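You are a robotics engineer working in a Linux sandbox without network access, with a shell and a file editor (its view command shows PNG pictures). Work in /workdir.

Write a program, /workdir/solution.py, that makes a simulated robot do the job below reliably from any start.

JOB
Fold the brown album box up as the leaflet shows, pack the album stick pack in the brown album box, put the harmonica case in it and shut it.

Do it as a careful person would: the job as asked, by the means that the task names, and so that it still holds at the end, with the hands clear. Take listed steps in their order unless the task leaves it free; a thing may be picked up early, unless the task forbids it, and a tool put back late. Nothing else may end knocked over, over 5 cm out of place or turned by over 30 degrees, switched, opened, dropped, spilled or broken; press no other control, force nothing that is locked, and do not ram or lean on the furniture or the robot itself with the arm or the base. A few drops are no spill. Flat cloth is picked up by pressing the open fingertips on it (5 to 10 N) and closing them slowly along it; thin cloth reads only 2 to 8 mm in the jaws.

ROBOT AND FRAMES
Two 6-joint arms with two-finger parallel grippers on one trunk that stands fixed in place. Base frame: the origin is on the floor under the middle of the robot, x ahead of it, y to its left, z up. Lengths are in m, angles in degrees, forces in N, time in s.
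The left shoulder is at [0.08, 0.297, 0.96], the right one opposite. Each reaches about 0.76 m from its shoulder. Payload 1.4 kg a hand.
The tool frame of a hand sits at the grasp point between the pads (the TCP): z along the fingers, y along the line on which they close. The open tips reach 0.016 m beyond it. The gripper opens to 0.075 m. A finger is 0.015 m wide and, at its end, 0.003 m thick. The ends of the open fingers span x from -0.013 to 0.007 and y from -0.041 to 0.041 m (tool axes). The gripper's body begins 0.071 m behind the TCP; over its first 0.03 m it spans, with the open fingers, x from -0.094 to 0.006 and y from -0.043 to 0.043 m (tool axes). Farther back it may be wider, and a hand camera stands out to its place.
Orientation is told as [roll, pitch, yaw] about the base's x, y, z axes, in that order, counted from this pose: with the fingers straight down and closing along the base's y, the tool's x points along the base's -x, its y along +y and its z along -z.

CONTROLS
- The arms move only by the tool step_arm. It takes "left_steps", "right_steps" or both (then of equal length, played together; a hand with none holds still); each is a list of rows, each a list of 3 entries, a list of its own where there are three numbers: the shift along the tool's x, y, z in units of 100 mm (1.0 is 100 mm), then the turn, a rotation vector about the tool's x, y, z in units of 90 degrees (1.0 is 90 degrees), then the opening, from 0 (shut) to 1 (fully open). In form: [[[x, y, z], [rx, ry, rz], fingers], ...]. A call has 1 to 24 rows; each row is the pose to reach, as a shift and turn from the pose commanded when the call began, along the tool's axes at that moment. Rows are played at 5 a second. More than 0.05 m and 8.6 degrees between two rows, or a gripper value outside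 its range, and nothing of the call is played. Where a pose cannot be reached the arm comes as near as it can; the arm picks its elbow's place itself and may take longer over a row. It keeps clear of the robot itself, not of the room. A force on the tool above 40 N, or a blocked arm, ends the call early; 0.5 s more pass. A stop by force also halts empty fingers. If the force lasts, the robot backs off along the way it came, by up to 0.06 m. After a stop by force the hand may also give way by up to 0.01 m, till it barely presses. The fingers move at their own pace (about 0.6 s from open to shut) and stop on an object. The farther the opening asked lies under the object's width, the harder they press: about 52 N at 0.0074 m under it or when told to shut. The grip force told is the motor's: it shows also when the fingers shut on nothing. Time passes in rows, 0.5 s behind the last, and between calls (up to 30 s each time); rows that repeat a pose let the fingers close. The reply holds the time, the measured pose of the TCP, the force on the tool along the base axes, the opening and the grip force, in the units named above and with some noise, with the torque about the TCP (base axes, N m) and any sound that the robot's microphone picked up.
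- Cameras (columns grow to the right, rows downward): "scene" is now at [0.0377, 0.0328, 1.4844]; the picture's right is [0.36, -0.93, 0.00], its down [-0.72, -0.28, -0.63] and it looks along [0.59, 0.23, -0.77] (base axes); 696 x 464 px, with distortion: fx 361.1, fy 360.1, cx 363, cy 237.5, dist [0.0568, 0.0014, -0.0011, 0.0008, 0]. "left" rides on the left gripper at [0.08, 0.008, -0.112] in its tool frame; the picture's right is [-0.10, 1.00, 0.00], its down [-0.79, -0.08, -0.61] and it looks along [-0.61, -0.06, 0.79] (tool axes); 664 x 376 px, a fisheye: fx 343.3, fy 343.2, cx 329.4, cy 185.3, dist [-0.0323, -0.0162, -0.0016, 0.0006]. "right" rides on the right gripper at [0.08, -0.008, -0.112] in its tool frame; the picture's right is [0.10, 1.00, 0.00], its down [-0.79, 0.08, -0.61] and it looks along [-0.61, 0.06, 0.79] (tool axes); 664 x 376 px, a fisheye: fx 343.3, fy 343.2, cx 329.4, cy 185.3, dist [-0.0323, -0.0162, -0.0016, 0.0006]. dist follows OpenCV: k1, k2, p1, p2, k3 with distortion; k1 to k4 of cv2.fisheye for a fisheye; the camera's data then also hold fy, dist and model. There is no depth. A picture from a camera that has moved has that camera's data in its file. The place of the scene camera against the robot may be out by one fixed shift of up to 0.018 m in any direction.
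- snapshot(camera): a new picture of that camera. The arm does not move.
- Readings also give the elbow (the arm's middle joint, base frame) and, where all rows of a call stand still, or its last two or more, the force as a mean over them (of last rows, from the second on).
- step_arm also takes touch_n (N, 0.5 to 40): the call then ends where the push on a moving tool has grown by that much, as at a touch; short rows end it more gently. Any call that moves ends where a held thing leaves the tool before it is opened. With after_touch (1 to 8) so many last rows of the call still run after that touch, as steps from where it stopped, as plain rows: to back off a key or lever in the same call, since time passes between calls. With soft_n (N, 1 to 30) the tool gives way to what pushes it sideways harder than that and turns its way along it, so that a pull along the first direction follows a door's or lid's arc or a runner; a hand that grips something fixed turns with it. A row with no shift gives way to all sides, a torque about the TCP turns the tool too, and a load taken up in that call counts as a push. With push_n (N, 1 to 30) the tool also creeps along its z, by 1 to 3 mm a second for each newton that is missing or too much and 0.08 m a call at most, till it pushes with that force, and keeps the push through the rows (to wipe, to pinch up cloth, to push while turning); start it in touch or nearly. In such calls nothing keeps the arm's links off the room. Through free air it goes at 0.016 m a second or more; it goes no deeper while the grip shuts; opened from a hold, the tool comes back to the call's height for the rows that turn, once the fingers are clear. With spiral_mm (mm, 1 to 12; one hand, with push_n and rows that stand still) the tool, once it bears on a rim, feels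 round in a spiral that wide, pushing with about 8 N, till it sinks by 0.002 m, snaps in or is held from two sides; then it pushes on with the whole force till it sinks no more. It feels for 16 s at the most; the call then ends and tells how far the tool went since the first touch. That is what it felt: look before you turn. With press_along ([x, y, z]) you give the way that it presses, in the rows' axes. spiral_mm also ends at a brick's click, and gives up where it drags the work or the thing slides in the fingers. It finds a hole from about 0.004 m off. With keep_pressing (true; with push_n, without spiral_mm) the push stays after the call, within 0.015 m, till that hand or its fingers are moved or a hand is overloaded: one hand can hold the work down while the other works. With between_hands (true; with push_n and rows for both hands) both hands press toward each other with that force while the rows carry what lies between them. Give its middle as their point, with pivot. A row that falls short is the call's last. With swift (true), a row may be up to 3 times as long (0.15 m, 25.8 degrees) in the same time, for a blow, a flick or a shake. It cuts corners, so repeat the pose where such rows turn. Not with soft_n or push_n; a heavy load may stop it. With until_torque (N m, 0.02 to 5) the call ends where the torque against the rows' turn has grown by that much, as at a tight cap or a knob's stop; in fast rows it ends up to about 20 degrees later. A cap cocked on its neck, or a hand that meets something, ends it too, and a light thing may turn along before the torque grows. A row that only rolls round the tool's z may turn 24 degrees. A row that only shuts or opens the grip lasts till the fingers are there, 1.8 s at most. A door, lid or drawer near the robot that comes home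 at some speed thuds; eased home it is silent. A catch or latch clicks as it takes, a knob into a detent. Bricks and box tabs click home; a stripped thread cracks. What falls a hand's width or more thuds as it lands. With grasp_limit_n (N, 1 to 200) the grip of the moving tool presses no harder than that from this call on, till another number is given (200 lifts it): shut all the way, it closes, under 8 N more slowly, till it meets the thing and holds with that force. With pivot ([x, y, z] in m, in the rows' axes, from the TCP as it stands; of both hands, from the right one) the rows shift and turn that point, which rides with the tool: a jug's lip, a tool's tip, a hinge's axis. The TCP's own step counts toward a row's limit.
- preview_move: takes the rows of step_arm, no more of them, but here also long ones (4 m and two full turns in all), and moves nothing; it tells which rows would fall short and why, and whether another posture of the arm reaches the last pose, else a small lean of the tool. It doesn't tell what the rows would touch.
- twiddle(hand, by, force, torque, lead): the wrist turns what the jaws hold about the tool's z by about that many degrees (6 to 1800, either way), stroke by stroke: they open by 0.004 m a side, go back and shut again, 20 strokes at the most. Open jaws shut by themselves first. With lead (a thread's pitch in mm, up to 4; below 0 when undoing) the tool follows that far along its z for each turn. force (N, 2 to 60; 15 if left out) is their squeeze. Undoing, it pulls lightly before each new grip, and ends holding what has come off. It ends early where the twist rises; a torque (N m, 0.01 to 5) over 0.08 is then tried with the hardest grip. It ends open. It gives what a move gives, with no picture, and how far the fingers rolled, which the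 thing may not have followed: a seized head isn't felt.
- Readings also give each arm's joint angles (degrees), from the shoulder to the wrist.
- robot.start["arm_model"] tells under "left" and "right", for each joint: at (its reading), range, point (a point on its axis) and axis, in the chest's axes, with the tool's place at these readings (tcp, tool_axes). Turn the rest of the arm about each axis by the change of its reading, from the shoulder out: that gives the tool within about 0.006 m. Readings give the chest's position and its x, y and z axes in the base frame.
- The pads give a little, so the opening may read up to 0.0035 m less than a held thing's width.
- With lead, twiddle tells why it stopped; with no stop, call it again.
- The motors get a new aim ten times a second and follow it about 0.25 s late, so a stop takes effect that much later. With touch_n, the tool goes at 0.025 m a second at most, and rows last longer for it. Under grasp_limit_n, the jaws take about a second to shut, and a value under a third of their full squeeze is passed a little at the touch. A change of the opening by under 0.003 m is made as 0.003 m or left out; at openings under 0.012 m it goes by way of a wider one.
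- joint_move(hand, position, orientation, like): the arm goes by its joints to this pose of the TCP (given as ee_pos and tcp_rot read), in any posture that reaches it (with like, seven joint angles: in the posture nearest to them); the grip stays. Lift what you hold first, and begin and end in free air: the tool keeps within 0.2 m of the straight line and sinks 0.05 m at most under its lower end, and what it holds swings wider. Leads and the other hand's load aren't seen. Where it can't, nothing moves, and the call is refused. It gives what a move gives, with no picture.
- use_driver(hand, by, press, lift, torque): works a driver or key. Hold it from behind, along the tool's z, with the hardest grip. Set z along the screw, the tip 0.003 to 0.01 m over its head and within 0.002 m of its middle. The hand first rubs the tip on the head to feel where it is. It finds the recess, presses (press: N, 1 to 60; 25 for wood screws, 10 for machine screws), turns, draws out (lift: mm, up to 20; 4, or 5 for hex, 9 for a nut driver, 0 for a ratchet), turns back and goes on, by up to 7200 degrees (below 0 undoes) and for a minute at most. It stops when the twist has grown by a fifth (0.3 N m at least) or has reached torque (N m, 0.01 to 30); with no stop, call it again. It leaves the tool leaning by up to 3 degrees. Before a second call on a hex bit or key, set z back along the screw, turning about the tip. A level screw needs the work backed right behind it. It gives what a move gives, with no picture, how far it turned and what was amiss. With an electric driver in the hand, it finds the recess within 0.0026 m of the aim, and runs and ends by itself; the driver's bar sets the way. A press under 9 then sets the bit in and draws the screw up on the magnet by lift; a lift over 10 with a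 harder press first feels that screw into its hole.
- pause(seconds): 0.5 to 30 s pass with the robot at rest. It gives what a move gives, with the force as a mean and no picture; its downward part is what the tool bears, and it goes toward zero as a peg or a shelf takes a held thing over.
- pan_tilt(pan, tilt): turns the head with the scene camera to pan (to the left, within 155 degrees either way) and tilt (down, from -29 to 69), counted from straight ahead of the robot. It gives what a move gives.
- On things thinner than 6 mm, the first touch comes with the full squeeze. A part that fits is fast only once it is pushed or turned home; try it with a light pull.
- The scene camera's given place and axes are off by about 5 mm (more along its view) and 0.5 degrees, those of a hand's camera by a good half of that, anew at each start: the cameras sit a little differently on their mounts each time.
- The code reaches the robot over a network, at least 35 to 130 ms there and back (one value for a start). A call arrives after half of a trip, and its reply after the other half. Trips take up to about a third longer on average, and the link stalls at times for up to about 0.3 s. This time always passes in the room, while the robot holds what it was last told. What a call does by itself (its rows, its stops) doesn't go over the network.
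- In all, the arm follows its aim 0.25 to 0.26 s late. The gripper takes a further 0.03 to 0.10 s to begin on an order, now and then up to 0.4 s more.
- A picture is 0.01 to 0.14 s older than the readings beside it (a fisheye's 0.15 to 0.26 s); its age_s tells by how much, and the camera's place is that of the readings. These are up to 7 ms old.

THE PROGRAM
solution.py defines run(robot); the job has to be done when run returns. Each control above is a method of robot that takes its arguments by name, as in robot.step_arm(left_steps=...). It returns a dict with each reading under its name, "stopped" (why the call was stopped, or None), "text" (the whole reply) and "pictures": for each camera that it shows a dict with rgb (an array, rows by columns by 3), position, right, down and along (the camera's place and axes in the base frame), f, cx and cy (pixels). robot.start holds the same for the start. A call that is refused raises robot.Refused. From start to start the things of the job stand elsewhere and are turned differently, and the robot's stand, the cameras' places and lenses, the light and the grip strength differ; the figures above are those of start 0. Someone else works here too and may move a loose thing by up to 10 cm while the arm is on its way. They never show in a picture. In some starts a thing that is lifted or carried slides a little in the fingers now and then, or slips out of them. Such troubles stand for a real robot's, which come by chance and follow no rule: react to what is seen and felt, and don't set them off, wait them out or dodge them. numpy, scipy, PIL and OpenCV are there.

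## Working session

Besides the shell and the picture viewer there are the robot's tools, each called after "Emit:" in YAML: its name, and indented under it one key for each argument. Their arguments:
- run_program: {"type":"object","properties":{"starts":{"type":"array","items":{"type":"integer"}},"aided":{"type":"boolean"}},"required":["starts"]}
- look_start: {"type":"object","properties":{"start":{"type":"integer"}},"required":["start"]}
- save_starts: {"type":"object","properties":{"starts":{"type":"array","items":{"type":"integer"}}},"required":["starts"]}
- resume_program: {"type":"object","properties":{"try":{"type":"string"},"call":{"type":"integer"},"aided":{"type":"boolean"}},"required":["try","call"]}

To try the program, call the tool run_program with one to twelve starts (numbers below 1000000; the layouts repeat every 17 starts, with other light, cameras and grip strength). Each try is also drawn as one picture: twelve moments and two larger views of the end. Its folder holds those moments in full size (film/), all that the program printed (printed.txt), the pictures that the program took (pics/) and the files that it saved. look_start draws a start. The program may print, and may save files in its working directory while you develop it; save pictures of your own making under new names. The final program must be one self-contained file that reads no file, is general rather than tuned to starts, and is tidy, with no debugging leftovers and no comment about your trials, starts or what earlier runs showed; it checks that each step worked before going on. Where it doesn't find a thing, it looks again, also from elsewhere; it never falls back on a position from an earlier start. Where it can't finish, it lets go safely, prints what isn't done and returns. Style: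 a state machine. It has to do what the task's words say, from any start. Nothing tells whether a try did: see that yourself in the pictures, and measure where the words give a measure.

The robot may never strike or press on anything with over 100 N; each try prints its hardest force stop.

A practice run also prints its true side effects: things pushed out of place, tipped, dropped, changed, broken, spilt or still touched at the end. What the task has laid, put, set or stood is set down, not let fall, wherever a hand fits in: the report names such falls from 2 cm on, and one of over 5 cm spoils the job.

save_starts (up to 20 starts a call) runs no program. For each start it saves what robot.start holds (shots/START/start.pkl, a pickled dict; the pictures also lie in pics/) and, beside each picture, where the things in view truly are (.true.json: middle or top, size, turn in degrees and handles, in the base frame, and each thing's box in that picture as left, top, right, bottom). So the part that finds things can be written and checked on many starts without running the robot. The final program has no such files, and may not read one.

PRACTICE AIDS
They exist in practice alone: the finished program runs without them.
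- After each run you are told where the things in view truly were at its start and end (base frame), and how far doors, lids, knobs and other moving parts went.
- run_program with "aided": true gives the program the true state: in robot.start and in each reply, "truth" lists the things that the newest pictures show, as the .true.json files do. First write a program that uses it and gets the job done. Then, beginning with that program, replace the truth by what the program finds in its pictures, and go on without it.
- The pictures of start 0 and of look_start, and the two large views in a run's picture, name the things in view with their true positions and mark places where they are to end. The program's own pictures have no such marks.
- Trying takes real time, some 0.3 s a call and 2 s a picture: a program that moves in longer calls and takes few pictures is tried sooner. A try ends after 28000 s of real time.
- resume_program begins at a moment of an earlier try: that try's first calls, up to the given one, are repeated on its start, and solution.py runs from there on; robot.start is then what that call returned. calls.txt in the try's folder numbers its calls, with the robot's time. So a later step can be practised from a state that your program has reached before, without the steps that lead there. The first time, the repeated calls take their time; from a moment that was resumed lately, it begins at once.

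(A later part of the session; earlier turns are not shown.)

```bash
cd /workdir/dev; cat > fl <<'E'
#!/bin/bash
W=250 /workdir/dev/lg $1 | sed -E 's/be[LR]=[0-9]+ //g; s/ box\(([0-9]+),([0-9]+),([0-9]+),/ (\1,\2,/; s/back=[0-9-]+ //; s/lid=[0-9-]+ //' | cut -c1-160
E
chmod +x fl; ./fl 045
```

```text
291 start B[-24.   6.] A[2. 6.] th -0 w 26 g 1 front=88 inner=84 feL=89 sL=88 feR=90 wR=1 sR=90 top=78 (373,201,z1,t0)
292 aim 21 21.4 B[-27.   5.] A[-6.  4.] th -1 w 21 g 4 front=89 inner=86 feL=90 sL=88 feR=90 wR=1 sR=90 top=79 (372,202,z1,t0)
294 aim 18 17.6 B[-27.   6.] A[-9.  5.] th -3 w 18 g 1 front=90 inner=107 feL=90 sL=88 feR=90 wR=1 sR=91 top=70 (373,203,z1,t0)
295 aim 15 15.0 B[-24.   6.] A[-9.  6.] th -2 w 15 g 2 front=90 inner=107 feL=90 sL=88 feR=90 wR=1 sR=91 top=70 (373,203,z1,t0)
296 aim 12 12.5 B[-22.   6.] A[-10.   5.] th -2 w 12 g 3 front=90 inner=107 feL=90 sL=88 feR=90 wR=1 sR=91 top=70 (373,203,z1,t0)
297 aim 9 9.9 B[-20.   6.] A[-10.   6.] th -2 w 10 g 16 front=90 inner=109 feL=90 sL=88 feR=90 wR=1 sR=91 top=70 (373,203,z1,t0)
298 aim 6 9.0 B[-19.   6.] A[-10.   6.] th -2 w 9 g 30 front=90 inner=108 feL=90 sL=88 feR=90 wR=1 sR=91 top=72 (373,203,z1,t0)
299 aim 3 9.0 B[-19.   6.] A[-10.   6.] th -2 w 9 g 30 front=90 inner=108 feL=90 sL=88 feR=90 wR=1 sR=91 top=72 (373,203,z1,t0)
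300 aim 6 9.0 B[-19.   6.] A[-10.   6.] th -2 w 9 g 30 front=90 inner=108 feL=90 sL=88 feR=90 wR=1 sR=91 top=72 (373,203,z1,t0)
301 aim 9 9.0 B[-19.   6.] A[-10.   6.] th -2 w 9 g 24 front=90 inner=104 feL=90 sL=89 feR=90 wR=1 sR=91 top=76 (373,203,z1,t0)
302 aim 12 11.8 B[-22.   6.] A[-10.   6.] th -2 w 12 g 0 front=90 inner=102 feL=90 sL=89 feR=90 wR=1 sR=91 top=77 (373,203,z1,t0)
303 open B[-27.   6.] A[3. 7.] th 0 w 29 g 0 front=90 inner=102 feL=90 sL=89 feR=90 wR=1 sR=91 top=77 (373,204,z1,t0)
```

```bash
cd /workdir/dev; cat > r5.py <<'E'
def run(robot):
    rig, b = restore(robot, BLOB); L, R = rig.arms['left'], rig.arms['right']; rig.n = 303
    R.command = R.read(); L.command = L.read(); mirror(rig, True)
    grip = Straddle(b.frames(), 'front', 0, -1, 25); CUR.update(rig=rig, arm=R, crease='front', grip=grip); rep('start')
    R.glide(grip.pose((-8, 6), 0, 0, 30), grip.pose((-8, 70), 0, 0, 30)); rep('up')
    R.glide(grip.pose((-8, 110), 0, 0, 75), dwell=2); rig.view('right')
    R.glide(grip.pose((-3, 70), 0, 0, 0), dwell=3); R.glide(grip.pose((-3, 56), 0, 0, 0), dwell=1)
    last = None
    for f in (2, 5, 8, 11, 14, 17, 20):
        p = grip.pose((-3, 51), 0, 0, 0, press=f); R.glide(p, dwell=2, start=last, speed=0.02); last = p; rep('press %d' % f)
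        if 'click' in rig.reply['text']: break
    R.glide(grip.pose((-3, 51), 0, 0, 0), grip.pose((-8, 110), 0, 0, 75), start=last); rep('open'); rig.view('right')
E
./mk.sh xp.py f1.py f1t.py st.py r5.py
```

```text
(no output)
```

Emit:
resume_program:
  try: "045_start13"
  call: 303
  aided: true

```text
start 13: the program ran to its end; ended at 543 s after 10 calls; force stops 1, the hardest at 40 N; side effects: merch box right side is still touched; picture: runs/046_start13/film.png
truly, at the start (base frame, m): brown album box middle [0.414, 0.234, 0.741], turned 37.0 degrees; album stick pack middle [0.547, 0.004, 0.749], turned 61.0 degrees; brown album box inside top [0.413, 0.235, 0.743], turned 37.0 degrees; harmonica case middle [0.652, 0.072, 0.751], turned -22.0 degrees; brown album box back wall middle [0.35, 0.318, 0.741], turned to -0.0 degrees (shut 90.0, open 0.0); brown album box left back ear middle [0.254, 0.244, 0.741], turned to 0.0 degrees (shut 90.0, open 0.0); brown album box left side middle [0.318, 0.16, 0.741], turned to 0.0 degrees (shut 90.0, open 0.0); brown album box lid middle [0.289, 0.399, 0.741], turned to 0.0 degrees (shut 90.0, open 0.0); brown album box left lid wing middle [0.199, 0.334, 0.741], turned to 0.0 degrees (shut 90.0, open 0.0); brown album box right back ear middle [0.446, 0.391, 0.741], turned to 0.0 degrees (shut 90.0, open 0.0); brown album box right side middle [0.511, 0.307, 0.741], turned to 0.0 degrees (shut 90.0, open 0.0); brown album box right lid wing middle [0.375, 0.468, 0.741], turned to 0.0 degrees (shut 90.0, open 0.0); brown album box front wall middle [0.479, 0.149, 0.741], turned to -0.0 degrees (shut 90.0, open 0.0); brown album box left front ear middle [0.383, 0.075, 0.741],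 turned to -0.0 degrees (shut 90.0, open 0.0); brown album box lid flap middle [0.23, 0.475, 0.741], turned to 0.0 degrees (shut 90.0, open 0.0); brown album box wall top middle [0.496, 0.127, 0.741], turned to -0.0 degrees (shut 90.0, open 0.0)
truly, at the end (base frame, m): brown album box middle [0.377, 0.197, 0.744], turned 28.0 degrees; album stick pack middle [0.547, 0.004, 0.749], turned 61.0 degrees; brown album box inside top [0.377, 0.198, 0.746], turned 28.0 degrees; harmonica case middle [0.652, 0.072, 0.751], turned -22.0 degrees; brown album box right side middle [0.462, 0.243, 0.768], turned to 90.9 degrees (shut 90.0, open 0.0); brown album box right back ear middle [0.401, 0.299, 0.766], turned to 89.3 degrees (shut 90.0, open 0.0); brown album box wall top middle [0.414, 0.129, 0.796], turned to 80.5 degrees (shut 90.0, open 0.0); brown album box inner wall middle [0.412, 0.132, 0.772], turned to 98.5 degrees (shut 90.0, open 0.0); brown album box front wall middle [0.416, 0.125, 0.771], turned to 89.5 degrees (shut 90.0, open 0.0); brown album box left front ear middle [0.354, 0.096, 0.772], turned to 89.6 degrees (shut 90.0, open 0.0); brown album box left side middle [0.292, 0.152, 0.769], turned to 88.7 degrees (shut 90.0, open 0.0); brown album box right front ear middle [0.473, 0.16, 0.77], turned to 89.6 degrees (shut 90.0, open 0.0); brown album box back wall middle [0.328, 0.29, 0.745], turned to 8.8 degrees (shut 90.0, open 0.0); brown album box left back ear middle [0.279, 0.234, 0.768], turned to 89.3 degrees (shut 90.0, open 0.0); brown album box right lid wing middle [0.377, 0.434, 0.757], turned to 0.8 degrees (shut 90.0, open 0.0); brown album box lid middle [0.281, 0.379, 0.757], turned to -1.1 degrees (shut 90.0, open 0.0)
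truly, parts that move: brown album box back wall turns from 90 (shut) to 0 (open) degrees: -0 at the start, -0.7 to 28 on the way, 8.8 at the end; brown album box left back ear turns from 90 (shut) to 0 (open) degrees: 0 at the start, -8.6 to 156.9 on the way, 89.3 at the end; brown album box left side turns from 90 (shut) to 0 (open) degrees: 0 at the start, 0 to 140.6 on the way, 88.7 at the end; brown album box lid turns from 90 (shut) to 0 (open) degrees: 0 at the start, -1.1 to 2.2 on the way, -1.1 at the end; brown album box left lid wing turns from 90 (shut) to 0 (open) degrees: 0 at the start, 0 to 0.4 on the way, 0.3 at the end; brown album box right back ear turns from 90 (shut) to 0 (open) degrees: 0 at the start, -9.8 to 160.3 on the way, 89.3 at the end; brown album box right side turns from 90 (shut) to 0 (open) degrees: 0 at the start, 0 to 141.1 on the way, 90.9 at the end; brown album box right lid wing turns from 90 (shut) to 0 (open) degrees: 0 at the start, 0 to 0.8 on the way, 0.8 at the end
```

```bash
cd /workdir/dev; ./fl 046; python3 mont.py 046 2 1 '*_right'
```

```text
303 start B[-24.   5.] A[6. 5.] th 0 w 29 g 0 front=90 inner=102 feL=90 sL=89 feR=90 wR=1 sR=91 top=77 (373,204,z1,t0)
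304 up B[-28.  44.] A[ 2. 44.] th -1 w 30 g 0 front=90 inner=102 feL=90 sL=89 feR=90 wR=1 sR=91 top=77 (373,204,z1,t0)
309 press 2 B[-19.  34.] A[-19.  34.] th -2 w 0 g 45 front=90 inner=101 feL=90 sL=89 feR=90 wR=1 sR=91 top=78 (373,207,z1,t0)
310 press 5 B[-21.  28.] A[-21.  28.] th -2 w 0 g 45 front=90 inner=100 feL=90 sL=89 feR=90 wR=1 sR=91 top=79 (373,206,z1,t0)
  TEXT 311 heard: click, click
311 press 8 B[-24.  15.] A[-24.  15.] th -2 w 0 g 45 front=90 inner=98 feL=90 sL=89 feR=90 wR=1 sR=91 top=80 (373,204,z1,t0)
312 open B[-68.  86.] A[ 7. 83.] th -2 w 75 g 0 front=90 inner=98 feL=90 sL=89 feR=90 wR=1 sR=91 top=80 (378,197,z3,t1)
```

View /tmp/m.png

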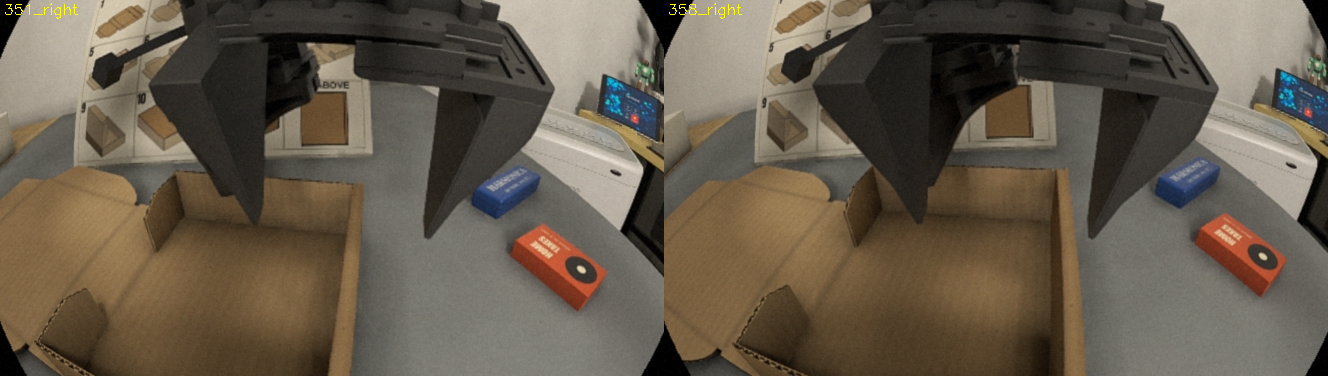

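```bash
cd /workdir/dev; ./fl 030 | head -32 | cut -c1-135; ./fl 029 | head -19 | cut -c1-135; python3 - <<'E'
import sys; sys.path.insert(0,'/workdir/dev')
from lay import *
T=truth(0); print(T['inner wall'] if 'inner wall' in T else T['wall top']); print(T['box'])
E
```

```text
front 12.5 (-1, 25, 0)
wall 20.0 (1, 28, -1, 15)
242   seized  w 75 g 0 feL=85 sL=82 feR=91 sR=90 (368,199,z1,t0)
243   nose up B[141. 188.] A[206. 150.] th -30 w 75 g 0 feL=85 sL=82 feR=91 sR=90 (366,209,z44,t29)
244   behind B[ 79. 103.] A[ 79. 103.] th -35 w 0 g 46 feL=85 sL=82 feR=91 sR=90 (366,209,z44,t30)
245    lead -8 B[ 53. 128.] A[ 53. 128.] th -34 w 0 g 46 front=6 inner=2 feL=85 sL=82 feR=91 sR=90 top=3 (366,210,z44,t30)
246    lead -11 B[ 20. 154.] A[ 20. 154.] th -29 w 0 g 46 front=24 inner=8 feL=85 sL=82 feR=91 sR=91 top=9 (366,213,z45,t29)
247    lead -12 B[ -3. 163.] A[ -3. 163.] th -18 w 0 g 46 front=41 inner=7 feL=85 sL=82 feR=91 sR=91 top=8 (366,214,z45,t29)
249   level B[13. 79.] A[13. 79.] th -19 w 0 g 46 front=73 inner=5 feL=86 sL=82 feR=91 wR=1 sR=90 top=6 (367,205,z0,t0)
249   slope 60 force 1.5 B[13. 79.] A[13. 79.] th -19 w 0 g 46 front=73 inner=5 feL=86 sL=82 feR=91 wR=1 sR=90 top=6 (367,205,z0,t0)
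250   slope 73 force 2.0 B[ 6. 82.] A[ 6. 82.] th -15 w 0 g 46 front=80 inner=5 feL=87 sL=81 feR=91 wR=1 sR=90 top=6 (367,205,z2,t1)
251   slope 87 force 2.0 B[-3. 83.] A[-3. 83.] th -15 w 0 g 46 front=85 inner=5 feL=89 sL=81 feR=91 wR=1 sR=90 top=6 (367,205,z1,t0)
252   slope 100 force 2.0 B[-11.  83.] A[-11.  83.] th -15 w 0 g 46 front=91 inner=5 feL=91 sL=81 feR=91 wR=1 sR=90 top=6 (367,205,z0,t
253   slope 103 force 2.0 B[-13.  83.] A[-13.  83.] th -14 w 0 g 46 front=91 inner=6 feL=91 sL=81 feR=91 wR=1 sR=90 top=8 (367,205,z0,t
254   slope 111 force 3.5 B[-17.  81.] A[-17.  81.] th -14 w 0 g 46 front=91 inner=10 feL=92 sL=81 feR=94 wR=1 sR=90 top=12 (367,205,z0
255   slope 122 force 5.0 B[-23.  79.] A[-23.  79.] th -14 w 0 g 46 front=91 inner=12 feL=95 sL=81 feR=104 wR=1 sR=90 top=21 (367,205,z
256   slope 139 force 4.3 B[-33.  74.] A[-17.  70.] th -15 w 17 g 0 front=91 inner=13 feL=96 sL=81 feR=109 wR=1 sR=90 top=34 (367,205,z
257   slope 157 force 3.6 B[-43.  67.] A[-4. 56.] th -15 w 40 g 0 front=91 inner=14 feL=99 sL=82 feR=111 wR=1 sR=90 top=51 (367,205,z0,
258   slope 165 force 2.9 B[-45.  62.] A[16. 51.] th -11 w 62 g 0 front=91 inner=15 feL=99 sL=83 feR=111 wR=1 sR=90 top=59 (367,205,z0,
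259   slope 174 force 4.4 B[-47.  56.] A[14. 47.] th -8 w 62 g 0 front=91 inner=26 feL=99 sL=84 feR=108 wR=1 sR=90 top=60 (367,205,z0,t
260   slope 180 force 3.7 B[-47.  52.] A[15. 46.] th -5 w 62 g 0 front=91 inner=28 feL=99 sL=85 feR=104 wR=1 sR=90 top=64 (367,205,z0,t
261   slope 183 force 5.2 B[-45.  50.] A[16. 45.] th -4 w 62 g 0 front=90 inner=30 feL=97 sL=85 feR=97 wR=1 sR=90 top=65 (367,205,z0,t0
262   slope 183 force 6.7 B[-44.  50.] A[18. 47.] th -3 w 62 g 0 front=88 inner=30 feL=94 sL=86 feR=96 wR=1 sR=89 top=68 (367,205,z0,t0
263   slope 183 force 8.2 B[-43.  50.] A[19. 46.] th -3 w 62 g 0 front=88 inner=30 feL=94 sL=86 feR=96 wR=1 sR=89 top=68 (367,205,z0,t0
264   slope 183 force 9.0 B[-43.  49.] A[19. 47.] th -3 w 62 g 0 front=87 inner=30 feL=94 sL=86 feR=96 wR=1 sR=89 top=69 (367,205,z0,t0
265   slope 183 force 9.0 B[-43.  49.] A[19. 47.] th -3 w 62 g 0 front=87 inner=30 feL=94 sL=86 feR=96 wR=1 sR=89 top=69 (367,205,z0,t0
266   slope 183 force 9.0 B[-42.  50.] A[20. 47.] th -3 w 62 g 0 front=87 inner=29 feL=94 sL=86 feR=96 wR=1 sR=89 top=69 (367,205,z0,t0
267   slope 182 force 9.0 B[-42.  50.] A[20. 47.] th -3 w 62 g 0 front=87 inner=29 feL=94 sL=86 feR=96 wR=1 sR=89 top=70 (367,205,z0,t0
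268   slope 183 force 9.0 B[-42.  50.] A[20. 47.] th -3 w 62 g 0 front=87 inner=29 feL=94 sL=86 feR=96 wR=1 sR=89 top=70 (367,205,z0,t0
269   slope 183 force 9.0 B[-42.  49.] A[20. 47.] th -3 w 62 g 0 front=87 inner=29 feL=94 sL=86 feR=96 wR=1 sR=89 top=70 (367,205,z0,t0
270   slope 184 force 9.0 B[-41.  49.] A[21. 47.] th -2 w 62 g 0 front=86 inner=29 feL=92 sL=86 feR=96 wR=1 sR=89 top=72 (367,205,z0,t0
271   slope 184 force 9.0 B[-41.  49.] A[21. 47.] th -2 w 62 g 0 front=86 inner=29 feL=92 sL=86 feR=96 wR=1 sR=89 top=72 (367,205,z0,t0
front 12.5 (-1, 25, 0)
wall 20.0 (1, 28, -1, 15)
242   seized  w 75 g 0 feL=85 sL=82 feR=91 sR=90 (372,200,z1,t0)
243   nose up B[140. 189.] A[205. 152.] th -30 w 75 g 0 feL=85 sL=82 feR=91 sR=90 (368,209,z43,t30)
244   behind B[ 79. 103.] A[ 79. 103.] th -35 w 0 g 46 feL=85 sL=82 feR=91 sR=90 (368,209,z42,t30)
245    lead -8 B[ 53. 130.] A[ 53. 130.] th -34 w 0 g 46 front=7 inner=3 feL=85 sL=82 feR=91 sR=90 top=3 (368,209,z42,t30)
246    lead -12 B[ 20. 154.] A[ 20. 154.] th -29 w 0 g 46 front=24 inner=8 feL=85 sL=82 feR=91 sR=91 top=9 (368,212,z43,t30)
247    lead -12 B[ -3. 162.] A[ -3. 162.] th -18 w 0 g 46 front=42 inner=6 feL=85 sL=82 feR=91 sR=91 top=8 (367,212,z43,t30)
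249   level B[11. 79.] A[11. 79.] th -19 w 0 g 46 front=73 inner=6 feL=86 sL=82 feR=91 wR=1 sR=90 top=6 (369,206,z1,t0)
249   slope 65 force 1.5 B[11. 79.] A[11. 79.] th -19 w 0 g 46 front=73 inner=6 feL=86 sL=82 feR=91 wR=1 sR=90 top=6 (369,206,z1,t0)
250   slope 71 force 1.5 B[ 7. 80.] A[ 7. 80.] th -15 w 0 g 46 front=78 inner=5 feL=87 sL=81 feR=91 wR=1 sR=90 top=6 (369,206,z1,t0)
251   slope 92 force 2.7 B[-6. 84.] A[-6. 84.] th -15 w 0 g 46 front=86 inner=5 feL=89 sL=81 feR=91 wR=1 sR=90 top=6 (369,206,z1,t0)
252   slope 101 force 1.7 B[-11.  83.] A[-11.  83.] th -15 w 0 g 46 front=91 inner=5 feL=91 sL=81 feR=91 wR=1 sR=90 top=7 (369,206,z1,t
253   slope 108 force 2.9 B[-15.  82.] A[-15.  82.] th -15 w 0 g 46 front=91 inner=8 feL=91 sL=81 feR=93 wR=1 sR=90 top=11 (369,206,z1,
254   slope 115 force 4.1 B[-19.  80.] A[-19.  80.] th -16 w 0 g 46 front=91 inner=11 feL=94 sL=81 feR=101 wR=1 sR=90 top=14 (369,206,z
255   slope 126 force 5.3 B[-25.  78.] A[-25.  78.] th -16 w 0 g 46 front=91 inner=12 feL=96 sL=81 feR=109 wR=1 sR=90 top=24 (369,206,z
256   slope 131 force 4.3 B[-27.  76.] A[-27.  76.] th -17 w 0 g 46 front=91 inner=12 feL=96 sL=81 feR=109 wR=1 sR=90 top=28 (369,206,z
257   slope 150 force 5.5 B[-35.  68.] A[-35.  68.] th -17 w 0 g 46 front=91 inner=12 feL=98 sL=81 feR=110 wR=1 sR=90 top=48 (369,206,z
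258   slope 168 force 4.5 B[-47.  60.] A[-7. 47.] th -19 w 43 g 1 front=91 inner=18 feL=99 sL=84 feR=109 wR=1 sR=90 top=60 (369,206,z0,
{'name': 'brown album box wall top', 'centre': [0.524, 0.128, 0.741], 'moves': 'turns', 'axis': [-0.76, -0.65, 0.0], 'pivot': [0.521, 0.13, 0.741], 'now': -0.0, 'shut_open': [90.0, 0.0], 'box': [195, 182, 310, 253]}
{'name': 'brown album box', 'centre': [0.436, 0.229, 0.741], 'size': [0.193, 0.163, 0.003], 'yaw': 41.0, 'tilt': 0, 'foot_top_z': [0.74, 0.743], 'box': [216, 54, 417, 234]}
```

```bash
cd /workdir/dev; mkdir -p old; cp -r src old/src_a; python3 - <<'E'
s=open('src/10_geom.py').read()
a=s.index('def inverse('); b=s.index('def gravity_torque')
s=s[:a]+'''def inverse(hand, p, R):
    """Joint angles for one or many tool poses, and by how many mm the arm is short of being stretched out."""
    wrist = p - 0.1663 * R[..., 2] - 0.044 * R[..., 0] - ROOT[hand]
    q1 = np.arctan2(wrist[..., 1], wrist[..., 0])
    c, s = np.cos(q1), np.sin(q1)
    ahead = [R[..., 0, k] * c + R[..., 1, k] * s for k in range(3)]
    dip = np.arctan2(-R[..., 2, 2], ahead[2])
    u = wrist[..., 0] * c + wrist[..., 1] * s - 0.074 * np.cos(dip) - 0.02
    w = wrist[..., 2] + 0.074 * np.sin(dip)
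    span = np.hypot(u, w)
    bend = np.arccos(np.clip((span ** 2 - UPPER ** 2 - FORE ** 2) / (2 * UPPER * FORE), -1, 1))
    q2 = (np.arctan2(u, w) - np.arctan2(FORE * np.sin(bend), UPPER + FORE * np.cos(bend))) / RAD
    q3 = bend / RAD + FORE_BEND
    q5 = np.arccos(np.clip(R[..., 1, 2] * c - R[..., 0, 2] * s, -1, 1))
    x, y = (np.sin(dip) * ahead[k] + np.cos(dip) * R[..., 2, k] for k in range(2))
    q = np.stack([q1 / RAD, q2, q3, dip / RAD - (q2 + q3 - 90), q5 / RAD, np.arctan2(y, -x) / RAD], -1)
    return q, (UPPER + FORE - span) * 1000


def joint_room(hand, p, R):
    """How far poses are from the arm's limits (degrees or mm, whichever is less)."""
    q, slack = inverse(hand, p, R)
    return np.minimum(np.minimum(q - JOINT_LOW, JOINT_HIGH - q).min(-1), slack)


'''+s[b:]
s=s.replace('''def cos(a):
    return np.cos(a * RAD)
''','''def cos(a):
    return np.cos(a * RAD)


def polar(r, a):
    return r * np.array([cos(a), sin(a)])


def bearing(v):
    return np.arctan2(v[1], v[0]) / RAD
''').replace('''def to_rpy(R):
    M = R @ DOWN
    return np.array([np.arctan2(M[2, 1], M[2, 2]), -np.arcsin(M[2, 0]), np.arctan2(M[1, 0], M[0, 0])]) / RAD
''','''def facing(heading, lean=0, roll=0):
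    """Tool axes with the fingers down, leaning forward by this much, and rolled about them."""
    return rot(EZ * heading) @ rot(-EY * lean) @ rot(EZ * roll) @ DOWN
''').replace('import re\n','import re\nfrom functools import cached_property\nfrom itertools import product\n')
open('src/10_geom.py','w').write(s)

s=open('src/20_card.py').read()
s=s.replace('''for z, up in ((0, -1), (THICK, 1))]''','''for z, up in ((0, -1), (THICK / 2, 0), (THICK, 1))]''')
s=s.replace('''        self.point = self.point / 1000
''','''        self.point = self.point / 1000
        self.arris = self.normal[:, 2] != 0
        beyond = self.point + self.outward * 0.0005
        joined = [(beyond * 1000 @ planes[:, :3].T < planes[:, 3]).all(1) for planes in self.planes]
        self.cut = ~self.arris & ~np.any(joined, axis=0)
''')
s=s.replace('''    def contours(self, frames, camera, among=None):
        """Visible contour samples: their numbers, pixels, outward normals and whether no card lies beyond."""
        which = np.arange(len(self.panel)) if among is None else np.flatnonzero(among)
''','''    def contours(self, frames, camera):
        """Samples of the outline against the background: their numbers, pixels and outward normals."""
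        which = np.flatnonzero(self.arris)
''')
a=s.index("        keep = (who[0] == self.panel[which])"); b=s.index('CARD = Card()')
s=s[:a]+'''        keep = (who[0] == self.panel[which]) & (abs(depth[0] - far) < 0.012) & (who[1:] < 0).all(0)
        return which[keep], pixels[keep], normals[keep]

    def rims(self, frames, camera, panels=None):
        """Samples of the cut faces that show their flutes: numbers, pixels and normals."""
        which = np.flatnonzero(self.cut if panels is None else self.cut & np.isin(self.panel, panels))
        R, world = frames[0][self.panel[which]], self.points(frames, which)
        t, m = (np.einsum("nij,nj->ni", R, v[which]) for v in (self.tangent, self.outward))
        view, pixels = world - camera.place, camera.project(world)
        far = np.linalg.norm(view, axis=1)
        keep = (-(view * m).sum(1) / far ** 2 * camera.focal[0] * THICK / 1000 > 2) & camera.inside(pixels)
        keep &= (view @ camera.axes[2] > 0.03) & (self.cast(frames, camera.place, unit(view))[1] > far - 0.002)
        normals = unit((camera.project(world + t * 0.001) - pixels)[:, ::-1] * (1, -1))
        return which[keep], pixels[keep], normals[keep]


def carried_by(crease):
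    """The numbers of the panels that turn with a crease."""
    panels = [crease]
    for name in NAMES:
        if PANELS[name][0] in panels:
            panels.append(name)
    return [NAMES.index(name) for name in panels]


'''+s[b:]
open('src/20_card.py','w').write(s)

s=open('src/30_est.py').read()
s=s.replace('''class View:
''','''def ridge_along(image, blind, pixels, normals, reach, least):
    """For each pixel, how far along its normal the image has a ridge, and whether it has one at all."""
    k = np.arange(-reach - 5, reach + 5.01, 0.5)
    grid = pixels[:, None] + normals[:, None] * k[None, :, None]
    profile = np.mean([sample(image, grid + (normals[:, ::-1] * (s, -s))[:, None]) for s in (-4, -2, 0, 2, 4)], 0)
    rise = profile[:, 9:-9] - np.maximum(profile[:, :-18], profile[:, 18:])
    return best_along(np.where(sample(blind, grid[:, 9:-9]) > 0, 0, rise), k[9:-9], least)


class View:
''')
a=s.index('    k = k[3:-3]\n'); b=s.index('def ridge_along')
s=s[:a].rstrip('\n').rsplit('\n',1)[0]+'''
    fall = profile[:, :-6] - profile[:, 6:]
    return best_along(np.where(sample(blind, grid[:, 3:-3]) > 0, 0, fall), k[3:-3], least)


'''+s[b:]
s=s.replace('''def step_along(''','''def best_along(strength, k, least):
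    best = np.clip(np.argmax(strength * (1 - 0.3 * (k / (k[-1] + 0.5)) ** 2), 1), 1, len(k) - 2)
    a, b, c = (strength[np.arange(len(best)), best + i] for i in (-1, 0, 1))
    shift = k[best] + np.clip(0.25 * (a - c) / np.minimum(a - 2 * b + c, -1e-6), -0.5, 0.5)
    return shift, (b > least) & (a > 0) & (c > 0)


def step_along(''')
s=s.replace('''        return (self.chroma - self.neutral) @ np.array(colour, np.float32)
''','''        return (self.chroma - self.neutral) @ np.array(colour, np.float32)

    @cached_property
    def card(self):
        """One where the picture shows card, minus one where it shows none, naught where the robot is."""
        return np.clip((self.brown - 0.1) / 0.04, -1, 1) * (1 - self.blind)

    @cached_property
    def flutes(self):
        """How much the picture is speckled with small dark holes, as the card's cut edges are."""
        light = cv2.GaussianBlur(np.log(self.picture["rgb"].sum(2, dtype=np.float32) + 40), (0, 0), 0.6)
        holes = cv2.morphologyEx(light, cv2.MORPH_BLACKHAT, cv2.getStructuringElement(cv2.MORPH_ELLIPSE, (7, 7)))
        return cv2.GaussianBlur(holes, (0, 0), 1.3)
''')
a=s.index('    def align(')
s=s[:a]+'''    def fit_card(self, view, x, reaches):
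        """Fits the card's edges to a picture from this state on; gives a state, its covariance and the share that fits."""
        used, cov, share = self.unknowns(view), self.cov, 0.0

        def residual(x):
            return ((self.camera(view, x)[0].project(CARD.points(self.frames(x), which)) - targets) * normals).sum(1)

        for reach in reaches:
            frames, camera = self.frames(x), self.camera(view, x)[0]
            found, expected = [], 0
            for edges, seek, image, least in ((CARD.contours, step_along, view.brown, 0.05),
                                              (CARD.rims, ridge_along, view.flutes, 0.05)):
                which, pixels, normals = edges(frames, camera)
                shift, ok = seek(image, view.blind, pixels, normals, reach, least)
                found.append((which[ok], (pixels + normals * shift[:, None])[ok], normals[ok]))
                expected += (sample(view.blind, pixels) == 0).sum()
            which, targets, normals = (np.concatenate(a) for a in zip(*found))
            if len(which) < 20:
                return self.x, self.cov, 0.0
            x, cov = self.solve(residual, used, x, 0.25 * reach)
            share = (abs(residual(x)) < 1.2).sum() / expected
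        return x, cov, share
'''
open('src/30_est.py','w').write(s)

s=open('src/35_find.py').read()
s=s.replace("        self.error = error\n","")
s=s.replace('''def find_table_and_leaflet(''','''def overlay_card(belief, view, x, span, turn):
    """Slides and turns the card's shadow over the picture; gives the state at which it lies best."""
    camera, box = belief.camera(view, x)[0], belief.part["box"]
    cell, middle = 0.0025 if camera.fisheye and turn < 20 else 0.005, x[box][:2] / 1000
    chart = Chart(middle, 0.4 + span, cell)
    stencil = Chart(middle, 0.4, cell).fill([shadow(camera, slab) for slab in CARD.slabs(belief.frames(x))], 0.02)
    footing, _ = chart.search(chart.warp(camera, view.card, 2 * camera.fisheye), stencil, turn)
    x = x.copy()
    x[box] = (*footing.place[:2] * 1000, x[box][2] + footing.turn)
    return x


def scan_crease(belief, view, x, crease, angles):
    """Tries these angles of a crease against the picture; gives the state with the best."""
    camera, moving, x = belief.camera(view, x)[0], carried_by(crease), x.copy()
    still, scores = np.zeros(view.card.shape, np.uint8), []
    for i, slab in enumerate(CARD.slabs(belief.frames(x))):
        if i not in moving:
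            paint_hull(still, camera, slab)
    flutes = np.minimum(view.flutes, 0.2) * (1 - view.blind)
    for angle in angles:
        x[belief.slot(crease)] = angle
        frames, mask = belief.frames(x), still.copy()
        slabs = CARD.slabs(frames)
        for i in moving:
            paint_hull(mask, camera, slabs[i])
        _, pixels, normals = CARD.rims(frames, camera, moving)
        beside = np.maximum(sample(flutes, pixels + normals * 6), sample(flutes, pixels - normals * 6))
        scores.append(view.card[mask > 0].sum() + 400 * (sample(flutes, pixels) - beside).sum())
    x[belief.slot(crease)] = angles[np.argmax(scores)]
    return x


def locate(belief, view, unsure=None, span=0.03, turn=4):
    """Brings the belief into line with a picture; `unsure` gives the range of each crease that may be anywhere in it."""
    box, x = belief.part["box"], overlay_card(belief, view, belief.x, span, turn)
    for crease, (low, high) in (unsure or {}).items():
        x = scan_crease(belief, view, x, crease, np.arange(low, high + 1, 2.5))
    if unsure:
        x = overlay_card(belief, view, x, 0.01, 0)
    kept = belief.x.copy(), belief.cov.copy()
    for crease in unsure or ():
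        belief.reset(belief.slot(crease), x[belief.slot(crease)], 6)
    belief.loosen(box, np.maximum(abs(x - belief.x)[box] - (8, 8, 3), 0))
    x, cov, share = belief.fit_card(view, x, (10, 6, 3, 3) if view.name != "scene" else (5, 3, 3))
    belief.x, belief.cov = (x, cov) if share > 0.55 else kept
    return share > 0.55


def find_table_and_leaflet(''')
open('src/35_find.py','w').write(s)

s=open('src/40_arm.py').read()
a=s.index('    def jump('); b=s.index('class Rig')
s=s[:a]+'''    def swing(self, path, width):
        """Moves the links through these angles, in free air, and learns how much the joints stick."""
        rows, before = [], path[0]
        for goal in path[1:]:
            for q in np.linspace(before, goal, joint_rows(self.hand, before, goal) + 1)[1:]:
                self.drift = np.clip(self.drift + (q - before) / 0.1, -1, 1)
                motors = q - self.rig.belief.link_error(self.hand, q, 0, 0)
                row = (*forward(self.hand, motors + self.drift * (self.friction(q) + Belief.PLAY))[:2], width)
                rows += between(rows[-1], row, row_count(rows[-1], row)) if rows else [row]
                before = q
        self.push, self.twist, self.load = np.zeros(3), np.zeros(3), np.zeros(6)
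        if not self.rig.play({self: rows + rows[-1:]}):
            return False
        excess = np.clip(self.strain() * self.drift - self.friction(self.q), -0.3, 0.3)
        self.stiction = np.maximum(self.stiction + 0.15 * excess * (abs(path[-1] - path[-2]) > 3), 0.05)
        return True


'''+s[b:]
s=s.replace('''def between(''','''def joint_rows(hand, a, b):
    """The number of rows for an even move between two sets of joint angles."""
    poses = [forward(hand, q) for q in np.linspace(a, b, 7)]
    return int(6 * max(max(np.linalg.norm(v[0] - u[0]) / 0.043, np.linalg.norm(rotvec(u[1].T @ v[1])) / 7.8)
                       for u, v in zip(poses, poses[1:]))) + 1


def between(''')
s=s.replace('''    def view(self, name):''','''    def together(self, ways, speed=0.05, spin=40, dwell=0, **options):
        """Moves one or both hands through their poses, each on from where it was last sent."""
        plans = {arm: arm.plan(way, speed, spin, arm.goal) for arm, way in ways.items()}
        return self.play({arm: rows + rows[-1:] * dwell for arm, rows in plans.items()}, **options)

    def view(self, name):''')
open('src/40_arm.py','w').write(s)
E
sed -n '/def plan/,/def swing/p' src/40_arm.py | head -5; python3 - <<'E'
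import sys; sys.path.insert(0,'/workdir/dev')
exec(open('/workdir/dev/src/10_geom.py').read()); exec(open('/workdir/dev/src/20_card.py').read())
r=np.random.default_rng(0); e=0
for k in range(300):
    q=r.uniform([-100,0,30,-60,20,-110],[100,80,150,60,160,110]); p,R=forward('left',q)[:2]; d=abs(inverse('left',p,R)[0]-q).max()
    e+=d>1e-3
print('bad',e, CARD.cut.sum(), (~CARD.arris).sum())
E
```

```text
    def plan(self, way, speed, spin, start=None):
        """Commands, five a second, along straight lines through the poses of `way`."""
        last = start or self.here(way[0].point)
        before, rows = self.motor_angles(last)[0], []
        for goal in way:
bad 0 521 1493
```

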